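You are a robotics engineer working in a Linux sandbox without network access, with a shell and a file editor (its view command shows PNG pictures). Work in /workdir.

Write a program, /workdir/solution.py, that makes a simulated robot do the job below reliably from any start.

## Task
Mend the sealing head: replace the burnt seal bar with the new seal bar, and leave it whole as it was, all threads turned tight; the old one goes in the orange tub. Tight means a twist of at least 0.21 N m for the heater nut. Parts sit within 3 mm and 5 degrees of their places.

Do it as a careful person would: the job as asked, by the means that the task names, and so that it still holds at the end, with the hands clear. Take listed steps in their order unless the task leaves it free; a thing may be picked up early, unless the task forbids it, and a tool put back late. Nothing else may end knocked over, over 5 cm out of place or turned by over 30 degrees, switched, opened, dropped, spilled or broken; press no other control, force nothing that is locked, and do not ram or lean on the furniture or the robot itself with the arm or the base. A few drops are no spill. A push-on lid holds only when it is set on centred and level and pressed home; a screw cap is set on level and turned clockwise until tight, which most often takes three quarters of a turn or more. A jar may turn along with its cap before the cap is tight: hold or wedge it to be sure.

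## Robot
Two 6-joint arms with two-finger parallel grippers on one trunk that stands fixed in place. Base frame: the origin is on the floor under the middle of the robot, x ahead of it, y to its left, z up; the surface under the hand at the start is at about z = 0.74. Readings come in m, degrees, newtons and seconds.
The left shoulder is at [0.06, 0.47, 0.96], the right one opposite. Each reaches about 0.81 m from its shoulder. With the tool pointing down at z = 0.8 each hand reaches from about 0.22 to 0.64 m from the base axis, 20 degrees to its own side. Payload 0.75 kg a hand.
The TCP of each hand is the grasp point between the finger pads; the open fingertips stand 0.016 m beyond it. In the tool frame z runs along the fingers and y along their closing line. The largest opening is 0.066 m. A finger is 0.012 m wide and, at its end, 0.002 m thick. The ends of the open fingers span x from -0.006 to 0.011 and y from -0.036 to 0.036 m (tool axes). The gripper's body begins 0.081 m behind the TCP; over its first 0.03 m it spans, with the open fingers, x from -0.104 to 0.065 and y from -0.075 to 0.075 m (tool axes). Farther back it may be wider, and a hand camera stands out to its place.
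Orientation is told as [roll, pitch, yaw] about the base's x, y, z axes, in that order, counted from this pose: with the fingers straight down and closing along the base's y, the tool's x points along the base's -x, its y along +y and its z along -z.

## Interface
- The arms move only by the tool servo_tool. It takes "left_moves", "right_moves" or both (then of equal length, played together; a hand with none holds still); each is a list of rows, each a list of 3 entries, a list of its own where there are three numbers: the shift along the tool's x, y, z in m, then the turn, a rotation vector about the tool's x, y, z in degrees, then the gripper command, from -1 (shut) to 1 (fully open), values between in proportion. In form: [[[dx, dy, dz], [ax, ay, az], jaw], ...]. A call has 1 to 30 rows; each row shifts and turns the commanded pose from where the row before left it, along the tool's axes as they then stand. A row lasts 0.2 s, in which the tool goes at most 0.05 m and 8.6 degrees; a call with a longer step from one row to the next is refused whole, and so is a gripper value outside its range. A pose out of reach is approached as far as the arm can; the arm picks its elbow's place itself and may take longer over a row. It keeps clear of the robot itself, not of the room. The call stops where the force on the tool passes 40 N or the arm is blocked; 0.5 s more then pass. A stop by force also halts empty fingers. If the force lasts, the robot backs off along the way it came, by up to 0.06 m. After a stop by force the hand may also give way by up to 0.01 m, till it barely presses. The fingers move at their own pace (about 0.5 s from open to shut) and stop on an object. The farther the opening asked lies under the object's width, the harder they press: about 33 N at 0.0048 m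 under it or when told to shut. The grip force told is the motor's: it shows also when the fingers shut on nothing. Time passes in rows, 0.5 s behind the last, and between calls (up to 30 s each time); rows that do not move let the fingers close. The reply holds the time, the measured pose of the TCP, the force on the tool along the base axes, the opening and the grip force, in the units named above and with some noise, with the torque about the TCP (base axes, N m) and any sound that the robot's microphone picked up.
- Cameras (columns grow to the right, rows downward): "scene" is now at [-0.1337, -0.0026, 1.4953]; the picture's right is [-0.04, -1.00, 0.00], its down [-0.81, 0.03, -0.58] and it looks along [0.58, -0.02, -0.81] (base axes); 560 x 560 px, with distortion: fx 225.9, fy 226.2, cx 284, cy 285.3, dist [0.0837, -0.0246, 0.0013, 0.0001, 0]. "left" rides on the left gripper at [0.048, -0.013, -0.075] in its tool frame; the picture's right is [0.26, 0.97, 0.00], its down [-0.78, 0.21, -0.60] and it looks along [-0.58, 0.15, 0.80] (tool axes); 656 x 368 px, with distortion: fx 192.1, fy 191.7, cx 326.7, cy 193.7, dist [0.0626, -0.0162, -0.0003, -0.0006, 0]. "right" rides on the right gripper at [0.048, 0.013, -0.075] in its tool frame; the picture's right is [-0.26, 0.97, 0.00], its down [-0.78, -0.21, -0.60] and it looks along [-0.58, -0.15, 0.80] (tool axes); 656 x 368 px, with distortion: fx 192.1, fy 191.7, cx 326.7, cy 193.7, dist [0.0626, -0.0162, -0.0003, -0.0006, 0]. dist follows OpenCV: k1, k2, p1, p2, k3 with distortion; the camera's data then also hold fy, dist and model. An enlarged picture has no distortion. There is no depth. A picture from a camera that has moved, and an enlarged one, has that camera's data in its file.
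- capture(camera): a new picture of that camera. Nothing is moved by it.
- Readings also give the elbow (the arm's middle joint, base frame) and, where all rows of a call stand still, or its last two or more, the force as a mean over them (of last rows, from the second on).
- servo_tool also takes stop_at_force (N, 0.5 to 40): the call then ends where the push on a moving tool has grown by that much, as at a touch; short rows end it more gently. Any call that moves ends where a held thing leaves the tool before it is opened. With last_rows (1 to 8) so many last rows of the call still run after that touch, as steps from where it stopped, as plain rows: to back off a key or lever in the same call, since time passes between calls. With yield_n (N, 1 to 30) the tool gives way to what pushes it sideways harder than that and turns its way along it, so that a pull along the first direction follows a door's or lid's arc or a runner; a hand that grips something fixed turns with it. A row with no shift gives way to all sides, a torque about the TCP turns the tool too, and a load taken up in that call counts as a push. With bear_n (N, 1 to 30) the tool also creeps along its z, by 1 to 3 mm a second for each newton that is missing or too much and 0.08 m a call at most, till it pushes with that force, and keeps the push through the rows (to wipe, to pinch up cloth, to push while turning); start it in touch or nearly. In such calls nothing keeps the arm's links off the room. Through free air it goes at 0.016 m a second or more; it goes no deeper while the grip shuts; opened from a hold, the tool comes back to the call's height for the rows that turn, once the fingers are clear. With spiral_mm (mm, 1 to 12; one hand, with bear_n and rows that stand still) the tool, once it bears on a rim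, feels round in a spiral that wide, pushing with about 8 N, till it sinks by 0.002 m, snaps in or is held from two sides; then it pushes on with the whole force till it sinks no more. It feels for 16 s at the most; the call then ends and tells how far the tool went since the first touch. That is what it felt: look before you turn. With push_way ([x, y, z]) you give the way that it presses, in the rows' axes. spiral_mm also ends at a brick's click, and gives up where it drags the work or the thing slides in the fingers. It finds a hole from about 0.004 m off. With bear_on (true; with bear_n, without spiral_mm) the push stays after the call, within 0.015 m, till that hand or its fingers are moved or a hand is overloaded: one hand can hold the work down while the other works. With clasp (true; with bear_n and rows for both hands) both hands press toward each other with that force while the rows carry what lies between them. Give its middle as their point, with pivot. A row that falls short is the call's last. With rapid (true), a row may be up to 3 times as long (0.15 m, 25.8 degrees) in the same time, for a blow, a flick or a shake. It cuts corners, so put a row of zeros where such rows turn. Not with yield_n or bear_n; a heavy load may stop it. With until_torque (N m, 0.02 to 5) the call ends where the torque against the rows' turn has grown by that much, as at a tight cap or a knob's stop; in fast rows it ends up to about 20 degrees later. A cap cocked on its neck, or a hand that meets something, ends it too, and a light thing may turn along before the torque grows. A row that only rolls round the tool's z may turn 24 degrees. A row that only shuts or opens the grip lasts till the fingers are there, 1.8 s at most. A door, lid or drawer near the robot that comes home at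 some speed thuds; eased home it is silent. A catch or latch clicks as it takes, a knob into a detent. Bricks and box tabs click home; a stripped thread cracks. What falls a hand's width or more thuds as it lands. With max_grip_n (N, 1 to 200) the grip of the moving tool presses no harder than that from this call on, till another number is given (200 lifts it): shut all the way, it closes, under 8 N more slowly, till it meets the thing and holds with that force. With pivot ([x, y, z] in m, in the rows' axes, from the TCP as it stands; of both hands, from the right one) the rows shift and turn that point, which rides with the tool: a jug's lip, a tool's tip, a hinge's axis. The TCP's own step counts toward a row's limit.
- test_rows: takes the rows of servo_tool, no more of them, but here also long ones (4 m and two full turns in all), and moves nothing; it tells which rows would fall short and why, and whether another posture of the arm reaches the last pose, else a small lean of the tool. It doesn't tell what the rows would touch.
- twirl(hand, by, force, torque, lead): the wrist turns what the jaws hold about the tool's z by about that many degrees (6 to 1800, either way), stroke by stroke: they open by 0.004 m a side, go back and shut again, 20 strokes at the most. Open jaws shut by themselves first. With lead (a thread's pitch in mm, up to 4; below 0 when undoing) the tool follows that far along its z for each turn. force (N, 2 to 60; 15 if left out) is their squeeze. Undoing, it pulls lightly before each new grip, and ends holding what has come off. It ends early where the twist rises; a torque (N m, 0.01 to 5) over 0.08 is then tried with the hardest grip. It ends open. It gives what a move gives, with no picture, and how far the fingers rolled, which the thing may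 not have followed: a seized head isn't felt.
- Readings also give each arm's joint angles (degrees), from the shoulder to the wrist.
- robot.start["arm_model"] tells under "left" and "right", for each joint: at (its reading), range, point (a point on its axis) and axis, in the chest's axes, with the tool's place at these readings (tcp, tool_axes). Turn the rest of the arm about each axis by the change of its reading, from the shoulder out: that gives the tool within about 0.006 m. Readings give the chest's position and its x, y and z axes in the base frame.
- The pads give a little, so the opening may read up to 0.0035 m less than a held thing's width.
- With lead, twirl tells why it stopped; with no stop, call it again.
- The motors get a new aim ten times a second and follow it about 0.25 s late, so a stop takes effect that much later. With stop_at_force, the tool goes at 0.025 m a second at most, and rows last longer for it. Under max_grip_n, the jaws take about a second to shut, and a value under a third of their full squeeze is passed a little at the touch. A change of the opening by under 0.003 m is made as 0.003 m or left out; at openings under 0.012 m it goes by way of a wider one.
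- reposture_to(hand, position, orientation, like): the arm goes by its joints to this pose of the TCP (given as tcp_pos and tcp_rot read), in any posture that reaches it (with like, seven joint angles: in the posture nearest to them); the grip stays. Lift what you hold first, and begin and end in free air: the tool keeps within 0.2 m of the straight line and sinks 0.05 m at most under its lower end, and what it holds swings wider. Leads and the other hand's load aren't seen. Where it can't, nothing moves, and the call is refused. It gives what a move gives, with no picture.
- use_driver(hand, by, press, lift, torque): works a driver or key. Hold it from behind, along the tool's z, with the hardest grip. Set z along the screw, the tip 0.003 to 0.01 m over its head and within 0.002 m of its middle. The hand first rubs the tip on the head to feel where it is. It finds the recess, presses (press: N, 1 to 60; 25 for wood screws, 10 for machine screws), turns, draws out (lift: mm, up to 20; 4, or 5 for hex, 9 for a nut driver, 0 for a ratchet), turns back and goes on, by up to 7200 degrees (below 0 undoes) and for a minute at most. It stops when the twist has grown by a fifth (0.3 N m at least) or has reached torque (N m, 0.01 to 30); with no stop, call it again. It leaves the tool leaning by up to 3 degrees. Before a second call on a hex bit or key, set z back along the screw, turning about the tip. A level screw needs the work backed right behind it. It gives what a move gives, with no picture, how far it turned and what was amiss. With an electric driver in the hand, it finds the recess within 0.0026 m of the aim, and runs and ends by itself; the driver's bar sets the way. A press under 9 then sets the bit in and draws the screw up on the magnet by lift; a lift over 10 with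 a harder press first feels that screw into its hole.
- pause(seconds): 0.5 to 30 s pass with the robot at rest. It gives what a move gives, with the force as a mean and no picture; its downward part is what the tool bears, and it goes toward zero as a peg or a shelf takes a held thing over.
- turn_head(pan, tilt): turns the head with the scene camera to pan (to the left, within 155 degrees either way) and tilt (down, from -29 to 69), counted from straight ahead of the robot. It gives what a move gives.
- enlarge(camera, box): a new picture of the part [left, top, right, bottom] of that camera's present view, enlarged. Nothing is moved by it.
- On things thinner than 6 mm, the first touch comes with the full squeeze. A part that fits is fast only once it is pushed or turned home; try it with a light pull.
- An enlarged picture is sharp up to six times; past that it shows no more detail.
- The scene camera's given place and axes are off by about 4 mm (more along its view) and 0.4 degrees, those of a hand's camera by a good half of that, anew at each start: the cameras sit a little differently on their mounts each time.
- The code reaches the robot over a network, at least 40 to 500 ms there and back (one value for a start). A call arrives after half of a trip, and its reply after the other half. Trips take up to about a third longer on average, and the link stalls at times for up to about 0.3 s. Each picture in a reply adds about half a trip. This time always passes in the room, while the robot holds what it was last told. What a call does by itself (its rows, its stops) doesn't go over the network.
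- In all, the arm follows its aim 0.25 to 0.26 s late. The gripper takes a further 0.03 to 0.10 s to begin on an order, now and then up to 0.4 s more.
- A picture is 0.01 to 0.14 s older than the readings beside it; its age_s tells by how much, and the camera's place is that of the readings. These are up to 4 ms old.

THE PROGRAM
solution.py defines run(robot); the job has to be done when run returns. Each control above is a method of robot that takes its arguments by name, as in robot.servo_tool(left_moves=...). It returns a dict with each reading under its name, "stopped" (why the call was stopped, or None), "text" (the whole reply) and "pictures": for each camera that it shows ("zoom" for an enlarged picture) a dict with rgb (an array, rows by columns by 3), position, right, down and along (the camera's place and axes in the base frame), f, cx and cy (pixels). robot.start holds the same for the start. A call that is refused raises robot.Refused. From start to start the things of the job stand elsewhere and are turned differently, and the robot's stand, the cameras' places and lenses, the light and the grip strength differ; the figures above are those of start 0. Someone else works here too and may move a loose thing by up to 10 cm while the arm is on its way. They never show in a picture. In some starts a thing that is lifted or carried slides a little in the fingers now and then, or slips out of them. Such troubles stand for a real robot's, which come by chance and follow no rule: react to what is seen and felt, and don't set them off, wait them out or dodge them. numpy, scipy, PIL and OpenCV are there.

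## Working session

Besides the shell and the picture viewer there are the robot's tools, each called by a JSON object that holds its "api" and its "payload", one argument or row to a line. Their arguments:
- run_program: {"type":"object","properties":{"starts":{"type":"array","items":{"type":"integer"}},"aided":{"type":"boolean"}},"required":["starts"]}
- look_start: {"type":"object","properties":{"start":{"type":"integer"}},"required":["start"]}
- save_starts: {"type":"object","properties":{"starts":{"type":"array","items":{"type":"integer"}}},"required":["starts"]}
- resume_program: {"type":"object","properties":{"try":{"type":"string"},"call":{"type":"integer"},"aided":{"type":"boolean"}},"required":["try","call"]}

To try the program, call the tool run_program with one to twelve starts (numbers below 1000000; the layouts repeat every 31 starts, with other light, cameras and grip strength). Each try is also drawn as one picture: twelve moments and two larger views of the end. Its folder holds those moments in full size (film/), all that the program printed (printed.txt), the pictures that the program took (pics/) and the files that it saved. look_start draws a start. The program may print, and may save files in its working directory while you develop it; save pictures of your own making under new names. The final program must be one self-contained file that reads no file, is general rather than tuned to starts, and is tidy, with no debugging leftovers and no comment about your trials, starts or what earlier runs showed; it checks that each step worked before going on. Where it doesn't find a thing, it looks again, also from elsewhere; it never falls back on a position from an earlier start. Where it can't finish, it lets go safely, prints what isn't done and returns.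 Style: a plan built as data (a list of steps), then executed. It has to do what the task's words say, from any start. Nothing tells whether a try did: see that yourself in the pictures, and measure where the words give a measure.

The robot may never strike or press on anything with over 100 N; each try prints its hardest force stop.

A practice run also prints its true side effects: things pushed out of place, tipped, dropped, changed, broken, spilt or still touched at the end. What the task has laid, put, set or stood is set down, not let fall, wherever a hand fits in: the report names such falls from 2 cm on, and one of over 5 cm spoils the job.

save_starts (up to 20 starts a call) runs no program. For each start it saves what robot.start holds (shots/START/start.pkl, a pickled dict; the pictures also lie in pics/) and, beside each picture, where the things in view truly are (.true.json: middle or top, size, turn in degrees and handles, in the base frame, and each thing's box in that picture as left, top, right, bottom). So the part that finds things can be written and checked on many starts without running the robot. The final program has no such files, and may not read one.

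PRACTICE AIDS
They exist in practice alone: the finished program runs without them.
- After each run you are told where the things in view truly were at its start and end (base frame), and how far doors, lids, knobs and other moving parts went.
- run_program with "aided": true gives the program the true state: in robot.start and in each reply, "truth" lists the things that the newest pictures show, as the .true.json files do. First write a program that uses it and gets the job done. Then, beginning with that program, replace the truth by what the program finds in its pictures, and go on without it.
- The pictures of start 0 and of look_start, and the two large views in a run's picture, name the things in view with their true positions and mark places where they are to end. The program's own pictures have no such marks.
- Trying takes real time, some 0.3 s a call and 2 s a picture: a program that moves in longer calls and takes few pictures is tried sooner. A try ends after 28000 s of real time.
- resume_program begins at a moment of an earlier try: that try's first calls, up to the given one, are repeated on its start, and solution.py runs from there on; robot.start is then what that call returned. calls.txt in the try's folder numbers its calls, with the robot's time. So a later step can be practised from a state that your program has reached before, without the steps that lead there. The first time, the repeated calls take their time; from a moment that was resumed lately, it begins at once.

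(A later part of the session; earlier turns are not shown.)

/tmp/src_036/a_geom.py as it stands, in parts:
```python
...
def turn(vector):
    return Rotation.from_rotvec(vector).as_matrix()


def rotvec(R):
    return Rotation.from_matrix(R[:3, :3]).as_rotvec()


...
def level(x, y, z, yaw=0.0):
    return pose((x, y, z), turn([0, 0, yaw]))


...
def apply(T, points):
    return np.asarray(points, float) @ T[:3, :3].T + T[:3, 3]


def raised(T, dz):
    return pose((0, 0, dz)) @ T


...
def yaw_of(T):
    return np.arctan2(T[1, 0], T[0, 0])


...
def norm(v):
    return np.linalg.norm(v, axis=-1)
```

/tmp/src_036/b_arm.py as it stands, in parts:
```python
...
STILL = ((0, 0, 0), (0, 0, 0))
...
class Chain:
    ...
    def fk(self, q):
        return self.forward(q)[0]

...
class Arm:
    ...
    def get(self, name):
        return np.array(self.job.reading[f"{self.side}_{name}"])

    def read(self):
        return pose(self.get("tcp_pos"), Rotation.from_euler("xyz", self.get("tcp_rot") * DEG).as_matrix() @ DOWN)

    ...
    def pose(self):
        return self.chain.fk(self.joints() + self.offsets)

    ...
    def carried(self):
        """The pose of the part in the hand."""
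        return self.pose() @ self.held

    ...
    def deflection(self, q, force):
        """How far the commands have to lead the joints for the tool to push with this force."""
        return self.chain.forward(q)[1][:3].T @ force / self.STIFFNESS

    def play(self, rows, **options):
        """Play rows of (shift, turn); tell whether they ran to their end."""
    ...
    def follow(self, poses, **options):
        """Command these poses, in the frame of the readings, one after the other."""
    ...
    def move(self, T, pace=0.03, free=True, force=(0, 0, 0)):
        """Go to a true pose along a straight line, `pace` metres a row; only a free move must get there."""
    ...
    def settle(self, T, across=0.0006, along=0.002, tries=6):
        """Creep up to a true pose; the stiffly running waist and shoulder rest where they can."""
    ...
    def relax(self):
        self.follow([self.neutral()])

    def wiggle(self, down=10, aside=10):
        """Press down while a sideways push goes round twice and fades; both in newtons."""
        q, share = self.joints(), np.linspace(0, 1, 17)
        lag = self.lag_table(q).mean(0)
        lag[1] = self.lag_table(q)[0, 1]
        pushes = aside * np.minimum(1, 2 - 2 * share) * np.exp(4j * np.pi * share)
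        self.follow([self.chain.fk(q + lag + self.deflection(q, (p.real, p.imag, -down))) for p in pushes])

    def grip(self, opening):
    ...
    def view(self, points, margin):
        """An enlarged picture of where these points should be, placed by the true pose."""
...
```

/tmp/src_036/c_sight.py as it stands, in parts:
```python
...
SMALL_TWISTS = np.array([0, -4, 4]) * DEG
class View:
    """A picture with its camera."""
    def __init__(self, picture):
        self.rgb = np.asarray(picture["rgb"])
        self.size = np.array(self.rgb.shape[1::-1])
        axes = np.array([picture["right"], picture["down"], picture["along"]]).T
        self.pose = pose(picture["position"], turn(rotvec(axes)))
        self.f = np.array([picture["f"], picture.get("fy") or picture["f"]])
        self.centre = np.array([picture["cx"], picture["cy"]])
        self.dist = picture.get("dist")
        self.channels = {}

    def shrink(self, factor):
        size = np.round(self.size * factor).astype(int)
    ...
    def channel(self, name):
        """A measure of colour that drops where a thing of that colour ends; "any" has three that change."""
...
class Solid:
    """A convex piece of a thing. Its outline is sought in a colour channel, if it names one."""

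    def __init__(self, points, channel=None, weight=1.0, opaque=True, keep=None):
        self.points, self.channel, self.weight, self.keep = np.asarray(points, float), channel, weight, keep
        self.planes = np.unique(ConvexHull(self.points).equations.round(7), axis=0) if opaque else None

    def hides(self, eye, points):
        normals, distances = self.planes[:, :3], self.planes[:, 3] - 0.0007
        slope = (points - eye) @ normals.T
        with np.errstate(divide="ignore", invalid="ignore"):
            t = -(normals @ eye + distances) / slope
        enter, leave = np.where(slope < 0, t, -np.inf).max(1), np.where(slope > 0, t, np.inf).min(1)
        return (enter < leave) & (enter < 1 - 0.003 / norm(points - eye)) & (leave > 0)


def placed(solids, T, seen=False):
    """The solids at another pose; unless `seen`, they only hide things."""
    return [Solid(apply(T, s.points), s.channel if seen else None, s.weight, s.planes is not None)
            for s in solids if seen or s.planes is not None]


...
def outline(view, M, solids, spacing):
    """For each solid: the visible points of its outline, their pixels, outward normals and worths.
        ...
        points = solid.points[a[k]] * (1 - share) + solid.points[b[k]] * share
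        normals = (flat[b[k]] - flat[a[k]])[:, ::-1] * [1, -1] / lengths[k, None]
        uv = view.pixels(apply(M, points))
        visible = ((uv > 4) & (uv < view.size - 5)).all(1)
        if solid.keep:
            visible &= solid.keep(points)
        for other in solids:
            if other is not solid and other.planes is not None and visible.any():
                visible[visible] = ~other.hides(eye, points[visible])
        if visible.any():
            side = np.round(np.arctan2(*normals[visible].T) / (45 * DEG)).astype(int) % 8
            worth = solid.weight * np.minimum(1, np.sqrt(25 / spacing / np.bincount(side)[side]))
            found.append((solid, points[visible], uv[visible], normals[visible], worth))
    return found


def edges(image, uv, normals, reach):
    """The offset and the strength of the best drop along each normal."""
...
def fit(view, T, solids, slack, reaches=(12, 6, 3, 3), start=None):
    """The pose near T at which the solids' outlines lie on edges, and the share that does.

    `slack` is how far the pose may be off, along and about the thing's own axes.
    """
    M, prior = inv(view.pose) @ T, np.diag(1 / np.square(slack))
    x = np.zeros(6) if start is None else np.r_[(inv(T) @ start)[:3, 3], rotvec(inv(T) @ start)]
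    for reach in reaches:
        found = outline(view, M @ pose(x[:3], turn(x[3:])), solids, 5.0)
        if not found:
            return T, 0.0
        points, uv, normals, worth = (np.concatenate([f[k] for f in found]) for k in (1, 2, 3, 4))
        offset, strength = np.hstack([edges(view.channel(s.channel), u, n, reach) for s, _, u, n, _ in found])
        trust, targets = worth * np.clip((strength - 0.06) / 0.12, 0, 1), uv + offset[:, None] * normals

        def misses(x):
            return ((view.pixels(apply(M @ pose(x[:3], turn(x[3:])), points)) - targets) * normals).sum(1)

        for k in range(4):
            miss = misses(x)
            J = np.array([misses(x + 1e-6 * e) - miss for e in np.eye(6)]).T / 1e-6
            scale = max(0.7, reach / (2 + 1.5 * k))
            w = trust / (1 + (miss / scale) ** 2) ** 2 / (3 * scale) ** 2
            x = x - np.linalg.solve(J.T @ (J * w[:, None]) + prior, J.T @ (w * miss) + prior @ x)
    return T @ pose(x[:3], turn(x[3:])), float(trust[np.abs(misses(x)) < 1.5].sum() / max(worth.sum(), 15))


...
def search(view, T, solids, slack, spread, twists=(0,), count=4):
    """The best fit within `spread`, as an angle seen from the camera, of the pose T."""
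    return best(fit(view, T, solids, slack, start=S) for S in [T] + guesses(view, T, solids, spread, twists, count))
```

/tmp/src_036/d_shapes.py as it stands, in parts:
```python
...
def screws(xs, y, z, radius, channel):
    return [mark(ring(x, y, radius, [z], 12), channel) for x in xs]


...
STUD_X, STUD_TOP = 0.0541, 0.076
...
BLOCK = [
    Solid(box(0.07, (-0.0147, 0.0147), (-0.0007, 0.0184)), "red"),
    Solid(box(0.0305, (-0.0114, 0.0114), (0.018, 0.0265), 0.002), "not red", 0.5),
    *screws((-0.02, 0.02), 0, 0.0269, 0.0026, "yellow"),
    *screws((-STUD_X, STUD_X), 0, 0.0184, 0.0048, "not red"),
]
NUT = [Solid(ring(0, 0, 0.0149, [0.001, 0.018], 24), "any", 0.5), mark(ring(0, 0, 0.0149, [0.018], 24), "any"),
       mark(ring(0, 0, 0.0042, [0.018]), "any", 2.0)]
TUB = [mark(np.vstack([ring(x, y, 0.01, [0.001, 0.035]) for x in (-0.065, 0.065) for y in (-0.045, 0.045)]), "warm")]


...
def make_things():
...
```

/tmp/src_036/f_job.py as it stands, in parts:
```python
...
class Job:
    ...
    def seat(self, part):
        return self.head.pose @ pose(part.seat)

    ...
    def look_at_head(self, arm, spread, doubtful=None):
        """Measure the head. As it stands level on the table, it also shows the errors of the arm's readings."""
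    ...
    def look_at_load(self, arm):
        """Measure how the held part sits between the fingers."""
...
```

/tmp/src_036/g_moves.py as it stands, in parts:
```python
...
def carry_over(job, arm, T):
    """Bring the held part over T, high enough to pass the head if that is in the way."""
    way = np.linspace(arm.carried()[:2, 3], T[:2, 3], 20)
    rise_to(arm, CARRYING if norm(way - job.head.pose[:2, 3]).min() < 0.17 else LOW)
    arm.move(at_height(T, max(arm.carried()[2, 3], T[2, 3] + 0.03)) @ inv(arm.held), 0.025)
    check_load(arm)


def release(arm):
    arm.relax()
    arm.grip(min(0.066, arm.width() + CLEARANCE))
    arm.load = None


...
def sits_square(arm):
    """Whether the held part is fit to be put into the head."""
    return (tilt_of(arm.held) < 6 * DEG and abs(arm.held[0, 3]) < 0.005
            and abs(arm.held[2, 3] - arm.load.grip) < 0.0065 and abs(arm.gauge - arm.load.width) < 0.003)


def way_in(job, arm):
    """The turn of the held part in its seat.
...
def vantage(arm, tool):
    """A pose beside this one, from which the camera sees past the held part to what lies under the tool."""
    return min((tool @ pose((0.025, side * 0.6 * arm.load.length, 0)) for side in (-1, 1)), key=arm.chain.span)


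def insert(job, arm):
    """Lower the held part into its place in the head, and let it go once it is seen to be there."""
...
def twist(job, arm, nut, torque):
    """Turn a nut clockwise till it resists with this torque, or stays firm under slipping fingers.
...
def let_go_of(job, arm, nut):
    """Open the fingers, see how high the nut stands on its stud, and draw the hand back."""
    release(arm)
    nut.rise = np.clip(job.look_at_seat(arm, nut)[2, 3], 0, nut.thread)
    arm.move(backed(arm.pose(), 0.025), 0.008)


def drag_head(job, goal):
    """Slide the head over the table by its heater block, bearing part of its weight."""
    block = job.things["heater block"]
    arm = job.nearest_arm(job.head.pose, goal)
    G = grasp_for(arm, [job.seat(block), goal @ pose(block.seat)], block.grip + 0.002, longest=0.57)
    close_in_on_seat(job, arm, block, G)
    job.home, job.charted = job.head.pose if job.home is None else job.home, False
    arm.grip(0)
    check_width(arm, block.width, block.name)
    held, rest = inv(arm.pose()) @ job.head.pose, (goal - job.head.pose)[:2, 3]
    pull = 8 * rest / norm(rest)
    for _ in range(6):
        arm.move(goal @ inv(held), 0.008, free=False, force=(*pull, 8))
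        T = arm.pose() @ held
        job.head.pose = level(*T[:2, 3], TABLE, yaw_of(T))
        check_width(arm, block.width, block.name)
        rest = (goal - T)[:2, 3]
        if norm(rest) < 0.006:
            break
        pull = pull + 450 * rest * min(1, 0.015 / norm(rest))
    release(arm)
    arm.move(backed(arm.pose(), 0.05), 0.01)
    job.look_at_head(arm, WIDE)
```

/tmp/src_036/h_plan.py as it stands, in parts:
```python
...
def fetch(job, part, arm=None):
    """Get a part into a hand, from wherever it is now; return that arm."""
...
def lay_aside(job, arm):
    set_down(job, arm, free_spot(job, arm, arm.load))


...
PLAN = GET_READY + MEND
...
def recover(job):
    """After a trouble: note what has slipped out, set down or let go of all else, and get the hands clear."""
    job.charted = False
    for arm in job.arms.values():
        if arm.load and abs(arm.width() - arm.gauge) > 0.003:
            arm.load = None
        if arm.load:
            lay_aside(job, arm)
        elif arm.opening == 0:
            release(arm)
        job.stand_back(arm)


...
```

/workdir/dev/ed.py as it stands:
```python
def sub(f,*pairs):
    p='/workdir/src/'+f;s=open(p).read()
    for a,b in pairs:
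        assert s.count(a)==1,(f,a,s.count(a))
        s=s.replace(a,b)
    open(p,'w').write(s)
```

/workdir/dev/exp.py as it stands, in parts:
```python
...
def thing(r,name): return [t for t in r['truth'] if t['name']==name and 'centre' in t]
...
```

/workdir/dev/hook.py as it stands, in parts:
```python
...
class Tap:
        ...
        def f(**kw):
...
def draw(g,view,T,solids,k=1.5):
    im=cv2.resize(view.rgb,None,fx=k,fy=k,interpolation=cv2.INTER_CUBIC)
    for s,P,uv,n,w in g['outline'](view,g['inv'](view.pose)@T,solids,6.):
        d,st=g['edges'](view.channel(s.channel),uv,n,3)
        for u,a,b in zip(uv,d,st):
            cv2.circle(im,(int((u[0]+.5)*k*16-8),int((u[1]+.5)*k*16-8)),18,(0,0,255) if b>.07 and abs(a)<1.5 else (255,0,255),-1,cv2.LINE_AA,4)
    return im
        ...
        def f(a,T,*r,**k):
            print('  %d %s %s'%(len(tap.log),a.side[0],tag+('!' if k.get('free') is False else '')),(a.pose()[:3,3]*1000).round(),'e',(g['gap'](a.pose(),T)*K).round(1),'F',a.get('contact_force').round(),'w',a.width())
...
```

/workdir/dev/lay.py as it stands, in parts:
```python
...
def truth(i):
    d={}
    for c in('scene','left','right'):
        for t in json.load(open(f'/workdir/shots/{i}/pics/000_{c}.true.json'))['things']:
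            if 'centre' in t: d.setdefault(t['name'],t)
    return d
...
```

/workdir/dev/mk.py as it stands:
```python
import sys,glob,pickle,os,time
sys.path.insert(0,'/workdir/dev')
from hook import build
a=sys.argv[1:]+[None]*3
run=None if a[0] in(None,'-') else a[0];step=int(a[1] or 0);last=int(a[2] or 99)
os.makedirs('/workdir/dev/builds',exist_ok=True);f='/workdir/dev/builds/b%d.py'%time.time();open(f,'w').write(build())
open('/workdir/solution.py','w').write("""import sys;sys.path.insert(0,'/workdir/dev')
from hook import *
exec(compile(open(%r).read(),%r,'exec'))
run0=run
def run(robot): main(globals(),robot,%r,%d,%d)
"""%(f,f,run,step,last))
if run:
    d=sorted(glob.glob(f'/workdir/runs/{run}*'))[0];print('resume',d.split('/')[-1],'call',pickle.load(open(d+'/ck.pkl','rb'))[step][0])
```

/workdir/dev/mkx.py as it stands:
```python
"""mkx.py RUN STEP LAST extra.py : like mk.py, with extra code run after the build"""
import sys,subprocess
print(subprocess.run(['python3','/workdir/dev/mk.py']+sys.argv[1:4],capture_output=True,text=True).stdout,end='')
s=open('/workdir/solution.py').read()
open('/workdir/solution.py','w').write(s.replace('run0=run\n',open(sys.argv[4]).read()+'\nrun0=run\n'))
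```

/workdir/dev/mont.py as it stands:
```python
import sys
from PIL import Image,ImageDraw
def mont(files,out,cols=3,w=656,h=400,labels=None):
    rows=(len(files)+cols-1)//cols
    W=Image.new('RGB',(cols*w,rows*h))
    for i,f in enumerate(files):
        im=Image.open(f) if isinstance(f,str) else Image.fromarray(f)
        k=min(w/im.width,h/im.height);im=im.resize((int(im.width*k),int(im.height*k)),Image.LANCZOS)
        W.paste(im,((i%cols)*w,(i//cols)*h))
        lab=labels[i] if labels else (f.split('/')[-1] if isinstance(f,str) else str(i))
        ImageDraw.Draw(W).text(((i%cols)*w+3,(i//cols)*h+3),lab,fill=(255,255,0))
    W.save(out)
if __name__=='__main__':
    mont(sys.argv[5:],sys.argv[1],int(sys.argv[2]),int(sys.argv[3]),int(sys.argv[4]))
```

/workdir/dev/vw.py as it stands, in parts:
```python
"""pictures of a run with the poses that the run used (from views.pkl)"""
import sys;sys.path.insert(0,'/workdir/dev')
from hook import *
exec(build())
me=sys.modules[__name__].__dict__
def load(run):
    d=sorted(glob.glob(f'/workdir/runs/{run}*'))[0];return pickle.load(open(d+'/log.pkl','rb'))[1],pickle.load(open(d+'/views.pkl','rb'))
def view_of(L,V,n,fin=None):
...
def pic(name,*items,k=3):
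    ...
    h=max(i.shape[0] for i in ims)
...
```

```bash
cd /workdir/dev; cat > /tmp/e.py <<'E'
import sys;sys.path.insert(0,'/workdir/dev')
from ed import sub
sub('b_arm.py',
('''    def wiggle(self, down=10, aside=10):
        """Press down while a sideways push goes round twice and fades; both in newtons."""
''','''    def wiggle(self, down=5, aside=12):
        """Press down while a sideways push goes round twice and fades; both in newtons."""
'''),
('''        self.follow([self.chain.fk(q + lag + self.deflection(q, (p.real, p.imag, -down))) for p in pushes])
''','''        forces = [(push.real, push.imag, -down) for push in pushes] + [(0, 0, 0)]
        self.follow([self.chain.fk(q + lag + self.deflection(q, force)) for force in forces])
'''))
sub('g_moves.py',
('''def release(arm):
    arm.relax()
''','''def release(arm):
'''),
('''    return min((tool @ pose((0.025, side * 0.6 * arm.load.length, 0)) for side in (-1, 1)), key=arm.chain.span)
''','''    if arm.load.thread:
        return tool @ pose((-0.033, 0, 0))
    return min((tool @ pose((0.025, side * 0.6 * arm.load.length, 0)) for side in (-1, 1)), key=arm.chain.span)
'''),
('''    """Open the fingers, see how high the nut stands on its stud, and draw the hand back."""
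''','''    """Open the fingers, see how high the nut stands on its stud, and draw the hand back."""
    arm.relax()
'''),
('''        pull = pull + 450 * rest * min(1, 0.015 / norm(rest))
''','''        pull = pull + 450 * rest * min(1, 0.015 / norm(rest))
    arm.relax()
'''))
sub('h_plan.py',('''        elif arm.opening == 0:
''','''        elif arm.opening == 0:
            arm.relax()
'''))
E
python3 /tmp/e.py
cat > x_spi.py <<'E'
_put=put_on
def exp(job,part):
    if getattr(job,'xdone',0): return _put(job,part)
    job.xdone=1
    arm=fetch(job,part);tap=job.robot;twist=way_in(job,arm)
    def tool(h,a=(0,0)): return job.seat(part)@twist@pose((*a,h))@inv(arm.held)
    def rel(): M=inv(job.seat(part)@twist)@arm.carried();return np.r_[M[:3,3]*1000,rotvec(M)/DEG].round(1)
    def true():
        h=tap.truth['head carrier'][0];S=level(*h['centre'][:2],TABLE,h['yaw']*DEG)
        S=min((S@level(0,0,0,a)@pose(part.seat) for a in(0,np.pi)),key=lambda S:norm(S[:3,3]-job.seat(part)[:3,3]))
        b=min(tap.truth[NAMES[part.name]],key=lambda t:norm(t['centre']-S[:3,3]))
        return (turn([0,0,-yaw_of(job.seat(part)@twist)])@(np.array(b['centre'])-S[:3,3])*1000-[0,0,9 if part.thread else 13]).round(1),b['tilt'],h['centre'][:2]
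    for a in [(0,0),(0,3),(3,0),(0,-3),(-3,0),(2.5,2.5),(-3.5,-2),(0,4.5)]:
        carry_over(job,arm,vantage(arm,tool(0))@arm.held);job.look_at_head(arm,WIDE);job.look_at_load(arm)
        print('X vantage',rel(),*true())
        if not sits_square(arm):
            lay_aside(job,arm);arm=fetch(job,part);twist=way_in(job,arm);continue
        a=np.array(a)*.001
        arm.move(tool(part.entry+.008,a),.01)
        arm.settle(tool(part.entry+.005,a),.0005);o=[rel()[:3]]
        arm.move(tool(part.entry-.004,a),.003,free=False);job.look_at_load(arm);o+=[rel()[:3],*true()]
        print('X',a*1000,*o)
        if rel()[2]>part.entry*1000-2.5:
            t=job.reading['time_s']
            arm.play([STILL]*2,bear_n=4,spiral_mm=5);arm.command,arm.anchored=arm.read(),False
            r=job.reading;print('X  text',r['stopped'],'|',[l for l in r['text'].split('\n') if ':' not in l[:24]],'t %.1f'%(r['time_s']-t),'F',arm.get('contact_force'),rel()[:3])
            job.look_at_load(arm);print('X  after',rel(),*true())
        arm.move(raised(arm.pose(),.02),.004,free=False)
    _put(job,part)
PLAN[12]=('exp',exp,'right nut')
PLAN[10]=('exp',exp,'heater block')
E
python3 mkx.py 036_start10 12 12 x_spi.py
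```

```text
resume 036_start10 call 561
```

{"api": "resume_program", "payload": {
  "try": "036_start10",
  "call": 561,
  "aided": true
}}

```text
start 10: the program ran to its end; ended at 825 s after 36 calls; force stops 0; side effects: none; picture: runs/037_start10/film.png
truly, at the start (base frame, m): head carrier middle [0.483, 0.06, 0.778], turned -90.0 degrees; new seal bar middle [0.344, 0.374, 0.758], turned -130.0 degrees; heater block middle [0.483, 0.06, 0.795], turned -90.0 degrees; heater nut middle [0.483, 0.114, 0.809], turned -90.0 degrees; heater nut middle [0.483, 0.006, 0.809], turned -90.0 degrees; burnt seal bar middle [0.483, 0.06, 0.772], turned -90.0 degrees; orange tub top [0.483, -0.233, 0.743], turned -99.0 degrees; orange tub middle [0.483, -0.233, 0.757], turned -99.0 degrees; repair kit board middle [0.444, 0.384, 0.744], turned -95.0 degrees
truly, at the end (base frame, m): head carrier middle [0.343, -0.001, 0.778], turned -91.0 degrees; new seal bar middle [0.343, -0.001, 0.772], turned 89.0 degrees; heater block middle [0.342, -0.001, 0.795], turned -91.0 degrees; heater nut middle [0.353, 0.198, 0.749], turned -29.0 degrees; heater nut middle [0.342, -0.055, 0.816], turned -3.0 degrees; burnt seal bar middle [0.494, -0.243, 0.754], turned -101.0 degrees; orange tub top [0.494, -0.237, 0.743], turned -101.0 degrees; orange tub middle [0.494, -0.237, 0.757], turned -101.0 degrees; repair kit board middle [0.445, 0.384, 0.744], turned -95.0 degrees; leaflet middle [0.741, 0.085, 0.873], turned -93.0 degrees
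calls 597 real 64
```

```bash
cd /workdir; sed 's/  */ /g' runs/037_start10/trace.txt | cut -c1-220 | tail -42
```

```text
take off the right nut
lift off the heater block
put the burnt bar in the tub
lay in the new bar
exp
see that the block lies flat
exp
 [step 12 call 561 t 778.4]
 562 l mv [277. 437. 947.] e [-2.6 -2.9 -3.2 -0. -0.2 -0.1] F [ 5. -2. -0.] w 0.0661
 565 locate head [1.14, 1.1, 0.35] [351. 3. 740.]
 565 locate tub [0.72, 0.48, 0.46] [ 487. -237. 741.]
 565 locate right nut [0.78, 0.69, 0.52] [ 404. -192. 741.]
 566 r mv [ 405. -193. 846.] e [ 1.5 -0.4 0.2 0.6 -0.4 -0.5] F [-7. -6. 1.] w 0.0484
 567 see right nut 0.76 [-3.3 -2.3 -1. ] [0.2 0.7 1.9]
 568 r mv [ 408. -187. 790.] e [ 2.9 1.2 0.4 0.1 -0.1 0. ] F [2. 1. 3.] w 0.0484
 569 see right nut 0.87 [ 0.1 -0. -0. ] [ 0.2 -0.6 -0.3]
 570 r mv [ 408. -187. 782.] e [ 3.4 2. 1.6 0. -0.3 0.4] F [2. 2. 4.] w 0.0484
 571 r st [ 404. -188. 780.] e [-0.2 0.5 -0.2 -0.5 0.6 -0.1] F [2. 0. 3.] w 0.0484
 572 r mv [ 406. -184. 760.] e [ 1.7 4.6 0.9 0.4 -0.1 -0.2] F [-3. -1. 5.] w 0.0482
 573 r st [ 405. -188. 760.] e [ 0.8 0.5 0.6 -0.5 0.4 0.2] F [-1. 1. 2.] w 0.0484
 575 r mv [ 412. -187. 807.] e [ 6.1 2.9 1.7 0.4 -0.7 -0.2] F [-1. -1. -5.] w 0.028
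 576 load 0.73 [-0.8 1.3 -0.6] [ 0. -0.6 0. ]
 held [-0. 1.3 20. ] tilt 0.6
 577 r mv [ 413. -186. 856.] e [ 1. 0.5 1.1 0.4 -0.1 0.2] F [-1. 0. -4.] w 0.028
 578 r mv [322. -33. 859.] e [-0.2 -0.1 3.2 0.2 -0.2 -0.4] F [ -6. -10. -1.] w 0.028
 579 see head 0.48 [ 2.8 -12.3 -1.1] [ 0. -0.3 -1. ]
 580 r mv [340. -51. 842.] e [ 2.5 -0.1 -1.7 0.3 -0.1 -0.3] F [1. 3. 1.] w 0.028
 581 load 0.72 [-0.1 -1. 0.3] [-0. 0.1 0. ]
 held [-0.1 0.3 20.4] tilt 0.5
 582 see head 0.64 [-1.4 1. 0.3] [ 0.3 0.3 -0.5]
 588 r st [337. -52. 842.] e [ 1. -0. 0.9 -0.4 0.1 0. ] F [-4. -5. -2.] w 0.028
 589 r mv! [336. -52. 831.] e [ 0.6 -0.1 1.2 0.1 -0.2 -0.1] F [3. 2. 4.] w 0.028
 590 r mv! [336. -53. 828.] e [ 0.5 -0.5 3.5 -0. -0. 0.1] F [-2. -3. 7.] w 0.0283
 592 load 0.63 [ 0.1 -0.2 0.3] [-0. 0.1 0. ]
 held [ 0. 0.1 20.7] tilt 0.4
 593 see head 0.59 [-1.8 -0. -0.6] [-0.5 0. -0.9]
 595 r mv [338. -52. 861.] e [ 1. 0.6 1.9 0.4 -0.2 0. ] F [-0. -1. -5.] w 0.0381
 596 see head 0.60 [ 0.8 0.2 -0.3] [0.3 0.2 0.6]
 597 seat right nut rise 7.0 0.52 [ 0.2 0. -1.1] [-0. 0.1 0. ]
 in hand [-1.4 1.3 55.4]
 [step 13 call 597]
run the right nut down
```

```bash
cd /workdir/dev; sed -i 's/xdone/xdone2/g' x_spi.py; python3 mkx.py 036_start10 12 12 x_spi.py; cd ../runs/037_start10; python3 ../../dev/mont.py /tmp/m.png 2 780 440 v579.jpg v582.jpg v593.jpg v596.jpg
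```

```text
resume 036_start10 call 561
```

View /tmp/m.png

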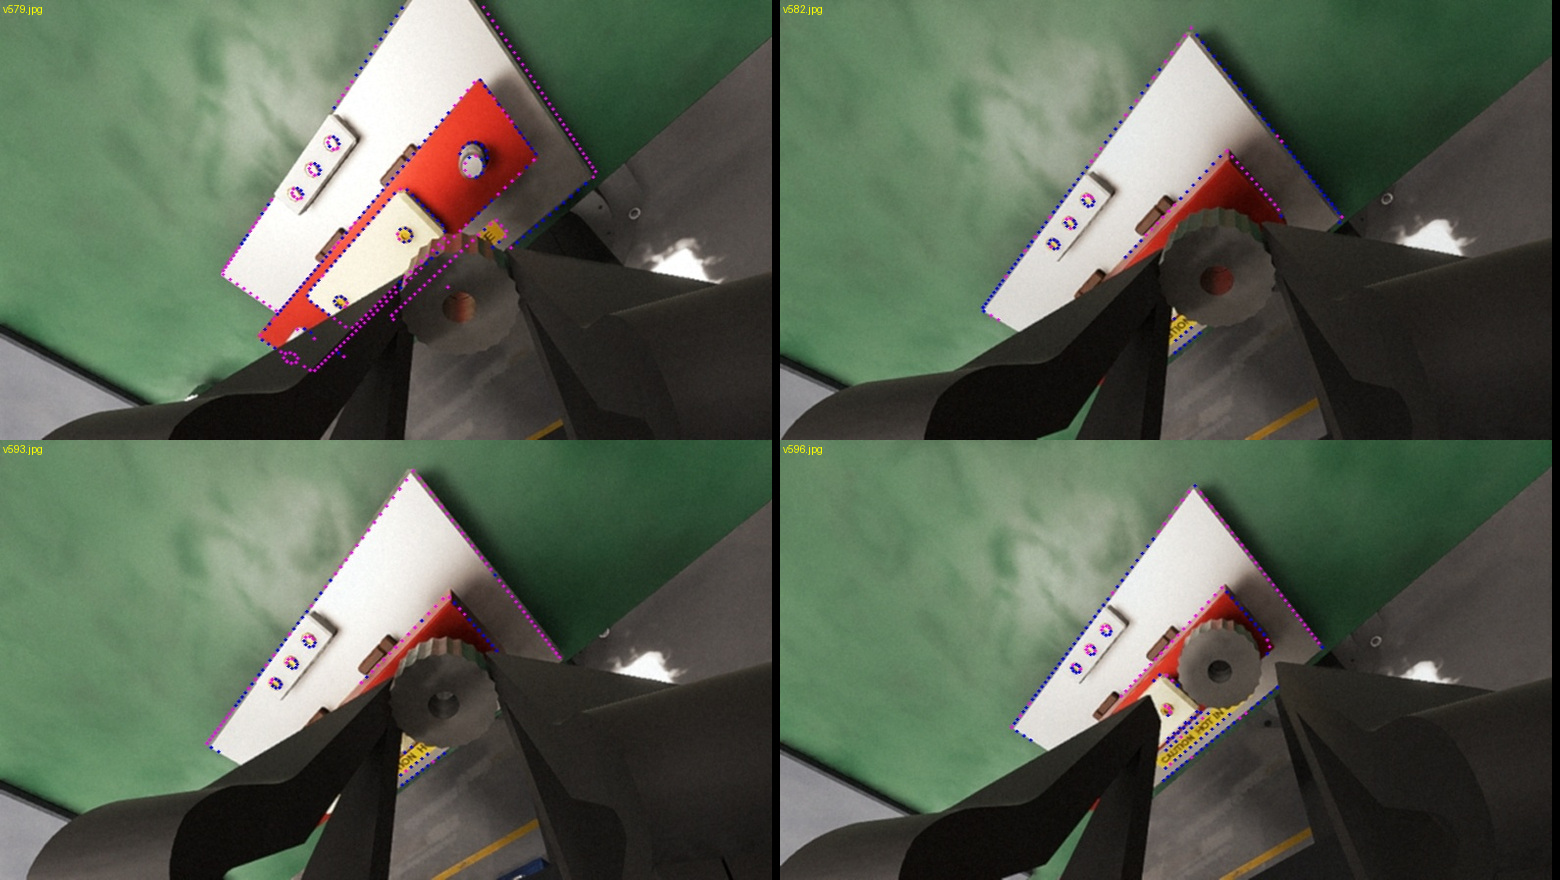

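{"api": "resume_program", "payload": {
  "try": "036_start10",
  "call": 561,
  "aided": true
}}

```text
start 10: the program ran to its end; ended at 1047 s after 201 calls; force stops 0; side effects: none; picture: runs/038_start10/film.png
truly, at the start (base frame, m): head carrier middle [0.483, 0.06, 0.778], turned -90.0 degrees; new seal bar middle [0.344, 0.374, 0.758], turned -130.0 degrees; heater block middle [0.483, 0.06, 0.795], turned -90.0 degrees; heater nut middle [0.483, 0.114, 0.809], turned -90.0 degrees; heater nut middle [0.483, 0.006, 0.809], turned -90.0 degrees; burnt seal bar middle [0.483, 0.06, 0.772], turned -90.0 degrees; orange tub top [0.483, -0.233, 0.743], turned -99.0 degrees; orange tub middle [0.483, -0.233, 0.757], turned -99.0 degrees; repair kit board middle [0.444, 0.384, 0.744], turned -95.0 degrees
truly, at the end (base frame, m): head carrier middle [0.342, -0.002, 0.778], turned -91.0 degrees; new seal bar middle [0.343, -0.002, 0.772], turned 89.0 degrees; heater block middle [0.342, -0.002, 0.795], turned -91.0 degrees; heater nut middle [0.353, 0.198, 0.749], turned -29.0 degrees; heater nut middle [0.341, -0.056, 0.816], turned -6.0 degrees; burnt seal bar middle [0.494, -0.243, 0.754], turned -100.0 degrees; orange tub top [0.495, -0.237, 0.743], turned -101.0 degrees; orange tub middle [0.495, -0.237, 0.757], turned -101.0 degrees; repair kit board middle [0.445, 0.384, 0.744], turned -95.0 degrees; leaflet middle [0.741, 0.085, 0.873], turned -93.0 degrees
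  stop 621 stopped in row 2 (right hand): it sank and bears again, or is held from two sides; the commanded pose is now the measured one [12:620]
  sound 621 ['the right tool went since the first touch:[0.0036, 0.0036, -0.0088]'] [12:620]
  stop 633 stopped in row 2 (right hand): it sank and bears again, or is held from two sides; the commanded pose is now the measured one [12:632]
  sound 633 ['the right tool went since the first touch:[0.0041, -0.0004, -0.0087]'] [12:632]
  stop 660 stopped in row 2 (right hand): it sank and bears again, or is held from two sides; the commanded pose is now the measured one [12:659]
  sound 660 ['the right tool went since the first touch:[0.0055, 0.0004, -0.0089]'] [12:659]
  stop 673 stopped in row 2 (right hand): it sank and bears again, or is held from two sides; the commanded pose is now the measured one [12:672]
  sound 673 ['the right tool went since the first touch:[-0.0007, -0.0025, -0.0091]'] [12:672]
  trouble: the right nut does not go in [12:693]
calls 762 real 394
```

```bash
cd /workdir; grep "^X" runs/038_start10/trace.txt | sed 's/  */ /g' | cut -c1-260; grep -n "see head" runs/038_start10/trace.txt | sed 's/  */ /g' | head -30
```

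```text
X vantage [-22.5 8.9 36.8 0.6 -0.3 0.9] [-23.8 7.4 36. ] 0 [0.343, -0.001]
X [0. 0.] [ 0.3 -0. 20.3] [ 0.5 0.7 10.9] [-0.9 -0.5 11. ] 0 [0.343, -0.001]
X vantage [-33.5 1. 31.5 0.2 -0.3 0.1] [-34.2 -0.4 32. ] 0 [0.343, -0.001]
X [0. 3.] [-0.3 3.9 21.5] [-0.7 1.8 12. ] [-0.9 -0.5 12. ] 0 [0.343, -0.001]
X vantage [-32.5 -2.9 30.4 -0.4 0.1 0.8] [-32.9 -4.6 30. ] 1 [0.343, -0.001]
X [3. 0.] [ 3.3 -0.6 20.7] [ 1. 1.3 11.7] [-0.1 0. 12. ] 0 [0.343, -0.001]
X vantage [-35.3 0.4 31.1 -0.1 0.6 0.2] [-35.9 -1.9 31. ] 0 [0.343, -0.001]
X [ 0. -3.] [-0.1 -2.9 21.5] [ 0.2 -2.8 15.9] [-1.2 -5.5 16. ] 1 [0.343, -0.001]
X text stopped in row 2 (right hand): it sank and bears again, or is held from two sides; the commanded pose is now the measured one | ["right joints allow a turn about the tool's z of: [260.0, -80.0]", 'the right tool went since the first touch: [0.0036, 0.00
X after [0.7 2.1 7.6 0.7 0.5 0.2] [-0.1 0. 7. ] 0 [0.343, -0.001]
X vantage [-34.3 -1. 44.4 -0. -0. 0.4] [-35.3 -2.8 44. ] 1 [0.343, -0.001]
X [-3. 0.] [-2.9 -0.2 19.1] [-2.6 0.1 15.9] [-3.4 -2.2 16. ] 0 [0.343, -0.001]
X text stopped in row 2 (right hand): it sank and bears again, or is held from two sides; the commanded pose is now the measured one | ["right joints allow a turn about the tool's z of: [260.0, -80.0]", 'the right tool went since the first touch: [0.0041, -0.0
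X after [1. 2.4 7.6 1. 0.7 0.1] [-0.1 0. 7. ] 0 [0.343, -0.001]
X vantage [-34.6 2.1 41.5 0.1 0.3 0.2] [-34.8 -0.2 42. ] 1 [0.342, -0.001]
X [2.5 2.5] [ 2.6 2.5 21.4] [ 1.2 2.8 12.4] [ 0.5 -0.8 13. ] 1 [0.342, -0.001]
X vantage [-34.1 -0.8 33.5 -0. -0. -0.1] [-33.9 -3.3 34. ] 1 [0.342, -0.001]
X [-3.5 -2. ] [-4. -2.4 18.2] [-3.5 -1.3 15.7] [-4.5 -4.1 16. ] 1 [0.342, -0.001]
X text stopped in row 2 (right hand): it sank and bears again, or is held from two sides; the commanded pose is now the measured one | ["right joints allow a turn about the tool's z of: [260.0, -80.0]", 'the right tool went since the first touch: [0.0055, 0.00
X after [0.9 2.1 7.1 1.2 0.2 0.2] [-0.1 0. 7. ] 0 [0.342, -0.002]
X vantage [-33.2 0.3 37.2 0. 0.5 0.2] [-33.7 -2. 38. ] 1 [0.342, -0.002]
X [0. 4.5] [ 0.3 4.8 21.5] [-0.4 4.9 15.4] [-1.8 2.5 16. ] 1 [0.342, -0.002]
X text stopped in row 2 (right hand): it sank and bears again, or is held from two sides; the commanded pose is now the measured one | ["right joints allow a turn about the tool's z of: [260.0, -80.0]", 'the right tool went since the first touch: [-0.0007, -0.
X after [ 1.1 2.2 7.5 0.1 -0.4 -0.9] [-0.1 0. 7. ] 0 [0.342, -0.002]
32: 578 see head 0.46 [ 3.2 -12.5 -0.7] [ 0. -0.5 -1.1]
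44: 588 see head 0.58 [1.3 0.5 0.1] [ 0. -0.4 0.1]
56: 601 see head 0.61 [-0.6 0.2 -0.2] [ 0.2 0.2 -0.5]
68: 614 see head 0.59 [0.1 0.5 0. ] [ 0.6 -0.1 -0.1]
87: 626 see head 0.56 [ 0.2 -0. 0.1] [ 0.2 -0.1 -0. ]
106: 638 see head 0.60 [ 0.6 -0.5 0.1] [ 0. 0. -0.2]
118: 649 see head 0.58 [ 0.1 0.4 -0. ] [-0. -0.1 -0. ]
137: 665 see head 0.59 [ 0.2 -0.5 -0. ] [-0.1 0.1 -0.2]
158: 679 see head 0.55 [ 0.4 -0.2 0.1] [ 0. -0.2 -0.1]
162: 682 see head 0.56 [-3.6 0.4 0.6] [-0.2 -0.1 -1.3]
167: 689 see head 0.65 [ 0.8 0.6 -0. ] [0.3 0. 0.3]
172: 693 see head 0.50 [-0.7 0.5 -0.1] [-0.4 0.9 1. ]
199: 719 see head 0.60 [ 2.4 -1.4 -0. ] [-0.3 -0.2 0.1]
203: 722 see head 0.58 [-4.2 1.3 1. ] [-0.2 0.1 -2.6]
208: 732 see head 0.58 [ 0.6 -0.4 0.2] [0.2 0.1 0.4]
213: 736 see head 0.60 [0.1 0. 0.5] [-0.1 0. -0.2]
218: 743 see head 0.57 [-0.1 0. -0.3] [ 0. 0.1 -0.3]
223: 747 see head 0.59 [-0.3 -0.2 -0.2] [-0.2 -0. 0.2]
229: 758 see head 0.62 [ 1.1 0.6 -0.9] [0.2 0.3 2.3]
231: 761 see head 0.62 [-0.3 0. -0.7] [0.3 0.2 0.1]
```

```bash
cd /workdir/dev; cat > /tmp/t.py <<'E'
import sys;sys.path.insert(0,'/workdir/dev')
from vw import *
L,V=load('038_start10')
n=601;v=view_of(L,V,n);e=V[n];S=[Solid(*s) for s in e['solids']]
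print(v.size,v.f,L[n-1][2]['pictures']['zoom']['rgb'].shape)
im=draw(me,v,e['R'],S,3.2)[...,::-1]
cv2.imwrite('/tmp/m.png',im[:1000,450:1700]);print(im.shape)
E
python3 /tmp/t.py
```

```text
[656 373] [291.2 291.2] (373, 656, 3)
(1194, 2099, 3)
```

View /tmp/m.png

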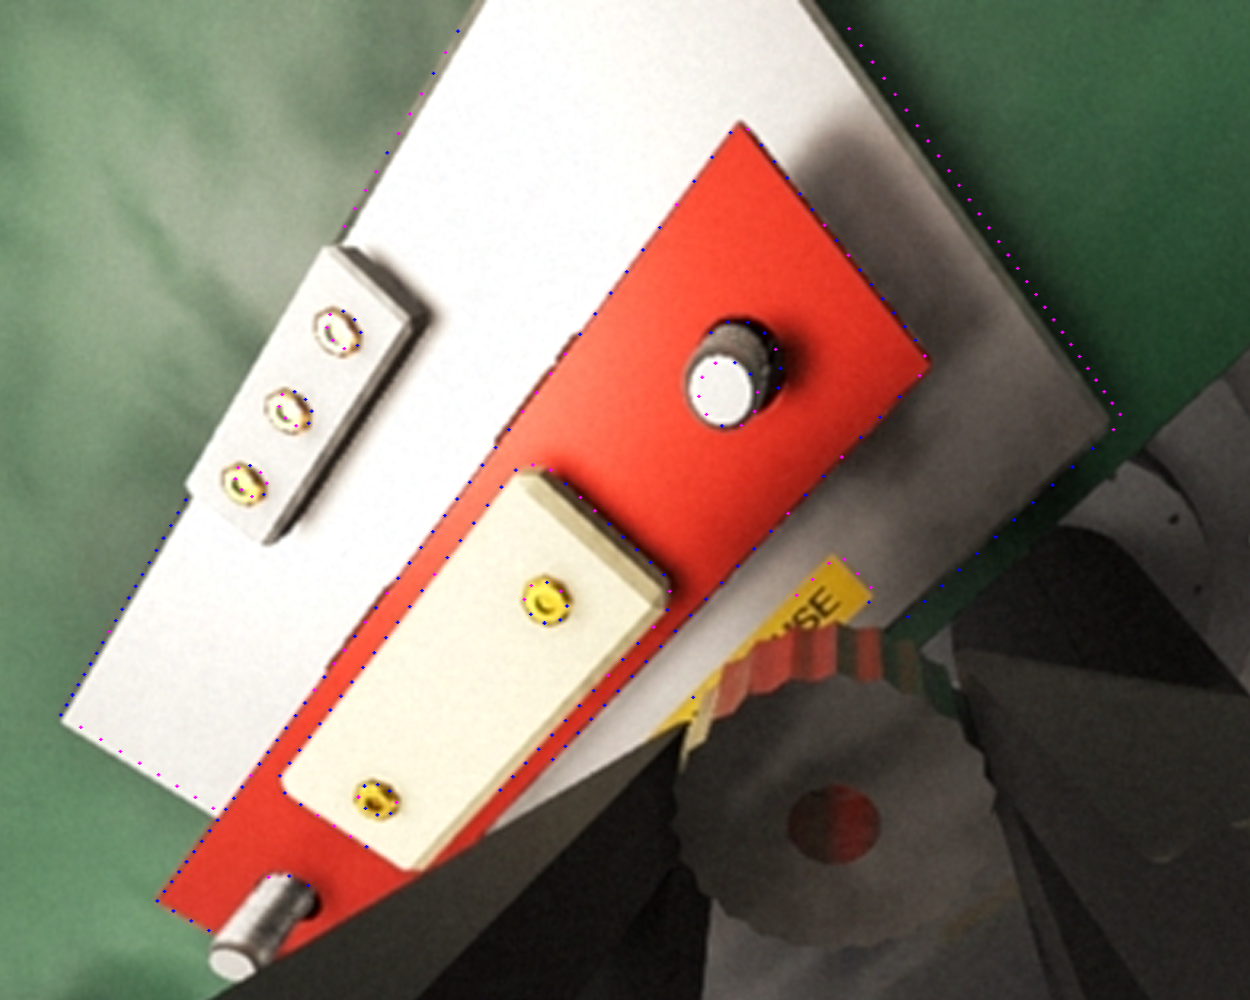

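```bash
cd /workdir/dev; cat > /tmp/e.py <<'E'
import sys;sys.path.insert(0,'/workdir/dev')
from ed import sub
sub('c_sight.py',
('''        self.channels = {}
''','''        self.channels = {}
        self.screens = []         # solids, in the camera's frame, that stand in the way
'''),
('''    """A convex piece of a thing. Its outline is sought in a colour channel, if it names one."""

    def __init__(self, points, channel=None, weight=1.0, opaque=True, keep=None):
        self.points, self.channel, self.weight, self.keep = np.asarray(points, float), channel, weight, keep
''','''    """A convex piece of a thing. Its outline is sought in a colour channel, if it names one."""

    def __init__(self, points, channel=None, weight=1.0, opaque=True, keep=None, loose=False):
        self.points, self.channel, self.weight = np.asarray(points, float), channel, weight
        self.keep, self.loose = keep, loose
'''),
('''s.weight, s.planes is not None)
''','''s.weight, s.planes is not None, loose=s.loose)
'''),
('''                visible[visible] = ~other.hides(eye, points[visible])
''','''                visible[visible] = ~other.hides(eye, points[visible])
        for screen in view.screens:
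            visible &= ~screen.hides(np.zeros(3), apply(M, points))
'''),
('''    `slack` is how far the pose may be off, along and about the thing's own axes.
    """
    M, prior = inv(view.pose) @ T, np.diag(1 / np.square(slack))
    x = np.zeros(6) if start is None else np.r_[(inv(T) @ start)[:3, 3], rotvec(inv(T) @ start)]
    for reach in reaches:
        found = outline(view, M @ pose(x[:3], turn(x[3:])), solids, 5.0)
        if not found:
            return T, 0.0
        points, uv, normals, worth = (np.concatenate([f[k] for f in found]) for k in (1, 2, 3, 4))
        offset, strength = np.hstack([edges(view.channel(s.channel), u, n, reach) for s, _, u, n, _ in found])
        trust, targets = worth * np.clip((strength - 0.06) / 0.12, 0, 1), uv + offset[:, None] * normals

        def misses(x):
            return ((view.pixels(apply(M @ pose(x[:3], turn(x[3:])), points)) - targets) * normals).sum(1)

        for k in range(4):
            miss = misses(x)
            J = np.array([misses(x + 1e-6 * e) - miss for e in np.eye(6)]).T / 1e-6
''','''    `slack` is how far the pose may be off, along and about the thing's own axes. Three more numbers
    tell how far the loose solids may be shifted and turned on the others.
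    """
    M, prior, x = inv(view.pose) @ T, np.diag(1 / np.square(slack)), np.zeros(len(slack))
    if start is not None:
        x[:3], x[3:6] = (inv(T) @ start)[:3, 3], rotvec(inv(T) @ start)

    def pixels(x, points, loose):
        if len(x) > 6:
            points = np.where(loose, apply(level(x[6], x[7], 0, x[8]), points), points)
        return view.pixels(apply(M @ pose(x[:3], turn(x[3:6])), points))

    for reach in reaches:
        found = outline(view, M @ pose(x[:3], turn(x[3:6])), solids, 5.0)
        if not found:
            return T, 0.0
        points, normals, worth = (np.concatenate([f[k] for f in found]) for k in (1, 3, 4))
        loose = np.concatenate([np.full((len(p), 1), s.loose) for s, p, *_ in found])
        offset, strength = np.hstack([edges(view.channel(s.channel), pixels(x, p, s.loose), n, reach)
                                      for s, p, _, n, _ in found])
        trust = worth * np.clip((strength - 0.06) / 0.12, 0, 1)
        targets = pixels(x, points, loose) + offset[:, None] * normals

        def misses(x):
            return ((pixels(x, points, loose) - targets) * normals).sum(1)

        for k in range(4):
            miss = misses(x)
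            J = np.array([misses(x + 1e-6 * e) - miss for e in np.eye(len(x))]).T / 1e-6
'''),
('''    return T @ pose(x[:3], turn(x[3:])), float(''','''    return T @ pose(x[:3], turn(x[3:6])), float('''))
sub('d_shapes.py',
('''    *screws((-STUD_X, STUD_X), 0, 0.0184, 0.0048, "not red"),
]
''','''    *screws((-STUD_X, STUD_X), 0, 0.0184, 0.0048, "not red"),
]
for piece in BLOCK:
    piece.loose = True
PLAY = [0.0008, 0.0008, 0.8 * DEG]       # of the block on its studs
'''))
E
python3 /tmp/e.py
cat > loose.py <<'E'
"""refit recorded head views with the block loose; errors of nut-vs-stud and of nut rise"""
from vw import *
cv2.setNumThreads(1)
th=make_things()
def split(v,e):
    S=[Solid(*s) for s in e['solids']]
    k=[i for i,s in enumerate(S) if s.channel is None and len(s.points)==12][0]
    v.screens=placed(S[k:],inv(v.pose)@e['T']);S=S[:k]
    for s in S: z=s.points[:,2];s.loose=bool(s.channel) and .04<z.min() and z.max()<.07
    return S
def kabsch(A,B):
    a,b=A.mean(0),B.mean(0);U,S,Vt=np.linalg.svd((B-b).T@(A-a));R=U@np.diag([1,1,np.linalg.det(U@Vt)])@Vt;return pose(b-R@a,R)
def truth(L,n):
    tr=[t for t in L[n-1][2].get('truth',[])+L[n-2][2].get('truth',[]) if 'centre' in t]
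    return tr,[t for t in tr if t['name']=='head carrier'][0]
SL=[0.02,0.02,0.006,2*DEG,2*DEG,10*DEG]
if __name__=='__main__':
  out=[]
  for run in sys.argv[1:]:
    L,V=load(run);N=sorted(V)
    for n in N:
        if V[n]['tag']!='see head': continue
        m=[k for k in(n-1,n+1) if k in V and V[k]['tag']=='load' and len(V[k]['solids'][0][0])==48]
        if not m: continue
        l=V[m[0]];P=l['R']@kabsch(NUT[0].points,l['solids'][0][0]);e=V[n]
        tr,h=truth(L,n);b=min([t for t in tr if t['name']=='heater nut'],key=lambda t:norm(np.array(t['centre'])-P[:3,3]))
        true=turn([0,0,-h['yaw']*DEG])@(np.array(b['centre'])-h['centre'])+[0,0,.038]
        def err(H): d=apply(inv(H)@P,[0,0,.009]);return min(((d*[s,s,1]-true)*1000 for s in(1,-1)),key=norm)
        v=view_of(L,V,n);S=split(v,e)
        a=search(v,e['T'],S,SL,WIDE,SMALL_TWISTS);c=search(v,e['T'],S,SL+PLAY,WIDE,SMALL_TWISTS)
        out.append([err(e['R']),err(a[0]),err(c[0])])
        print(run[:3],run[9:],n,'%.2f %.2f %.2f'%(e['sc'],a[1],c[1]),*[x.round(1) for x in out[-1]])
  print(np.sqrt((np.array(out)**2).mean(0)).round(2))
E
python3 loose.py 038_start10
```

```text
038 10 578 0.46 0.57 0.60 [-1.5  1.3  1.3] [-2.2  1.1  1.1] [-1.9  0.8  1.3]
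038 10 588 0.58 0.61 0.66 [-2.3  0.9 -0.8] [-2.2  1.7 -0.2] [-2.   0.9 -0.6]
038 10 601 0.61 0.60 0.66 [ 0.6 -0.   0.9] [0.7 0.1 0.8] [ 0.6 -0.5  0.7]
038 10 614 0.59 0.58 0.68 [-0.6 -0.7  0.4] [-0.7 -0.9  0.2] [-0.7 -1.7 -0.2]
038 10 626 0.56 0.56 0.62 [0.1 0.6 0.4] [0.1 0.6 0.4] [ 0.3 -0.2 -0. ]
038 10 638 0.60 0.62 0.63 [-0.5  0.4 -0.5] [-0.5  0.4 -0.6] [-0.4 -0.5 -1. ]
038 10 649 0.58 0.59 0.63 [-1.2  0.4 -0.5] [-1.1  0.5 -0.6] [-1.2 -0.5 -0.9]
038 10 665 0.59 0.58 0.60 [-0.   1.  -0.8] [ 0.   1.1 -0.8] [-0.   0.3 -1.2]
038 10 682 0.56 0.66 0.64 [ 2.3  2.7 -1.4] [ 2.3  2.8 -1.2] [ 2.3  2.8 -1.3]
038 10 689 0.65 0.65 0.65 [ 2.4  2.6 -0.7] [ 2.4  2.6 -0.8] [ 2.4  2.5 -0.6]
038 10 693 0.50 0.51 0.57 [0.2 0.9 1. ] [-0.   0.3  0.2] [-0.   0.7  0.8]
038 10 722 0.58 0.63 0.58 [ 1.9  3.4 -0.6] [ 2.1  3.6 -0.5] [ 2.   3.5 -0.5]
038 10 732 0.58 0.57 0.62 [ 1.6  2.3 -1.3] [ 1.5  2.2 -1.5] [ 1.6  2.2 -1.4]
038 10 736 0.60 0.59 0.52 [ 1.   2.  -2.4] [ 1.1  2.1 -2.1] [ 0.9  1.9 -2.3]
038 10 743 0.57 0.55 0.53 [ 1.6  2.1 -1.8] [ 1.6  2.2 -1.8] [ 1.6  2.1 -1.8]
038 10 747 0.59 0.56 0.56 [ 1.5  2.6 -1.8] [ 1.5  2.8 -2.1] [ 1.4  2.6 -1.6]
038 10 758 0.62 0.58 0.58 [-0.1  0.5  0.8] [ 2.3  3.1 -0.5] [2.3 1.3 0.5]
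[[1.39 1.75 1.18]
 [1.56 1.97 1.1 ]
 [1.49 1.77 1.14]]
```

```bash
cd /workdir/dev; cat > /tmp/t.py <<'E'
import sys;sys.path.insert(0,'/workdir/dev')
from vw import *
L,V=load('038_start10');N=sorted(V)
for n in (588,601,614,626,638):
    e=V[n];l=V[n+1];nx=[m for m in N if m>n and V[m]['tag']=='see head'][0]
    # camera poses of zoom views differ in direction only; use tool poses
    def tool(n,v): 
        p=L[n-1][2]['pictures']['zoom'];return v['cam']@inv(View(p).pose)
    A=inv(tool(n,e))@e['R'];B=inv(tool(n+1,l))@V[nx]['T'];D=inv(A)@B
    print(n,(D[:3,3]*1000).round(2),(rotvec(D)/DEG).round(2),((apply(D,[.054,0,.076])-[.054,0,.076])*1000).round(2),'head',V[nx]['T'][:3,3].round(4),yaw_of(V[nx]['T'])/DEG,[t for t in L[n-1][2]['truth'] if t['name']=='heater nut'][-1]['centre'])
E
python3 /tmp/t.py
```

```text
588 [ 0.   -0.   -0.01] [-0.01  0.08 -0.  ] [ 0.11  0.02 -0.09] head [0.34 0.   0.74] -92.51860237417307 [0.313, -0.038, 0.841]
601 [-0.    0.    0.01] [-0.06 -0.04  0.  ] [-0.05  0.08  0.05] head [0.34 0.   0.74] -93.00467789951077 [0.312, -0.041, 0.839]
614 [0.   0.   0.01] [-0.14  0.03  0.  ] [ 0.04  0.19 -0.02] head [0.34 0.   0.74] -93.31276511515196 [0.311, -0.037, 0.84]
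626 [0. 0. 0.] [-0.05  0.02  0.  ] [ 0.03  0.07 -0.02] head [0.34 0.   0.74] -93.4098436214526 [0.311, -0.038, 0.853]
638 [-0.  0.  0.] [-0.02  0.    0.  ] [ 0.01  0.03 -0.  ] head [0.33 0.   0.74] -93.63295611615465 [0.312, -0.036, 0.851]
```

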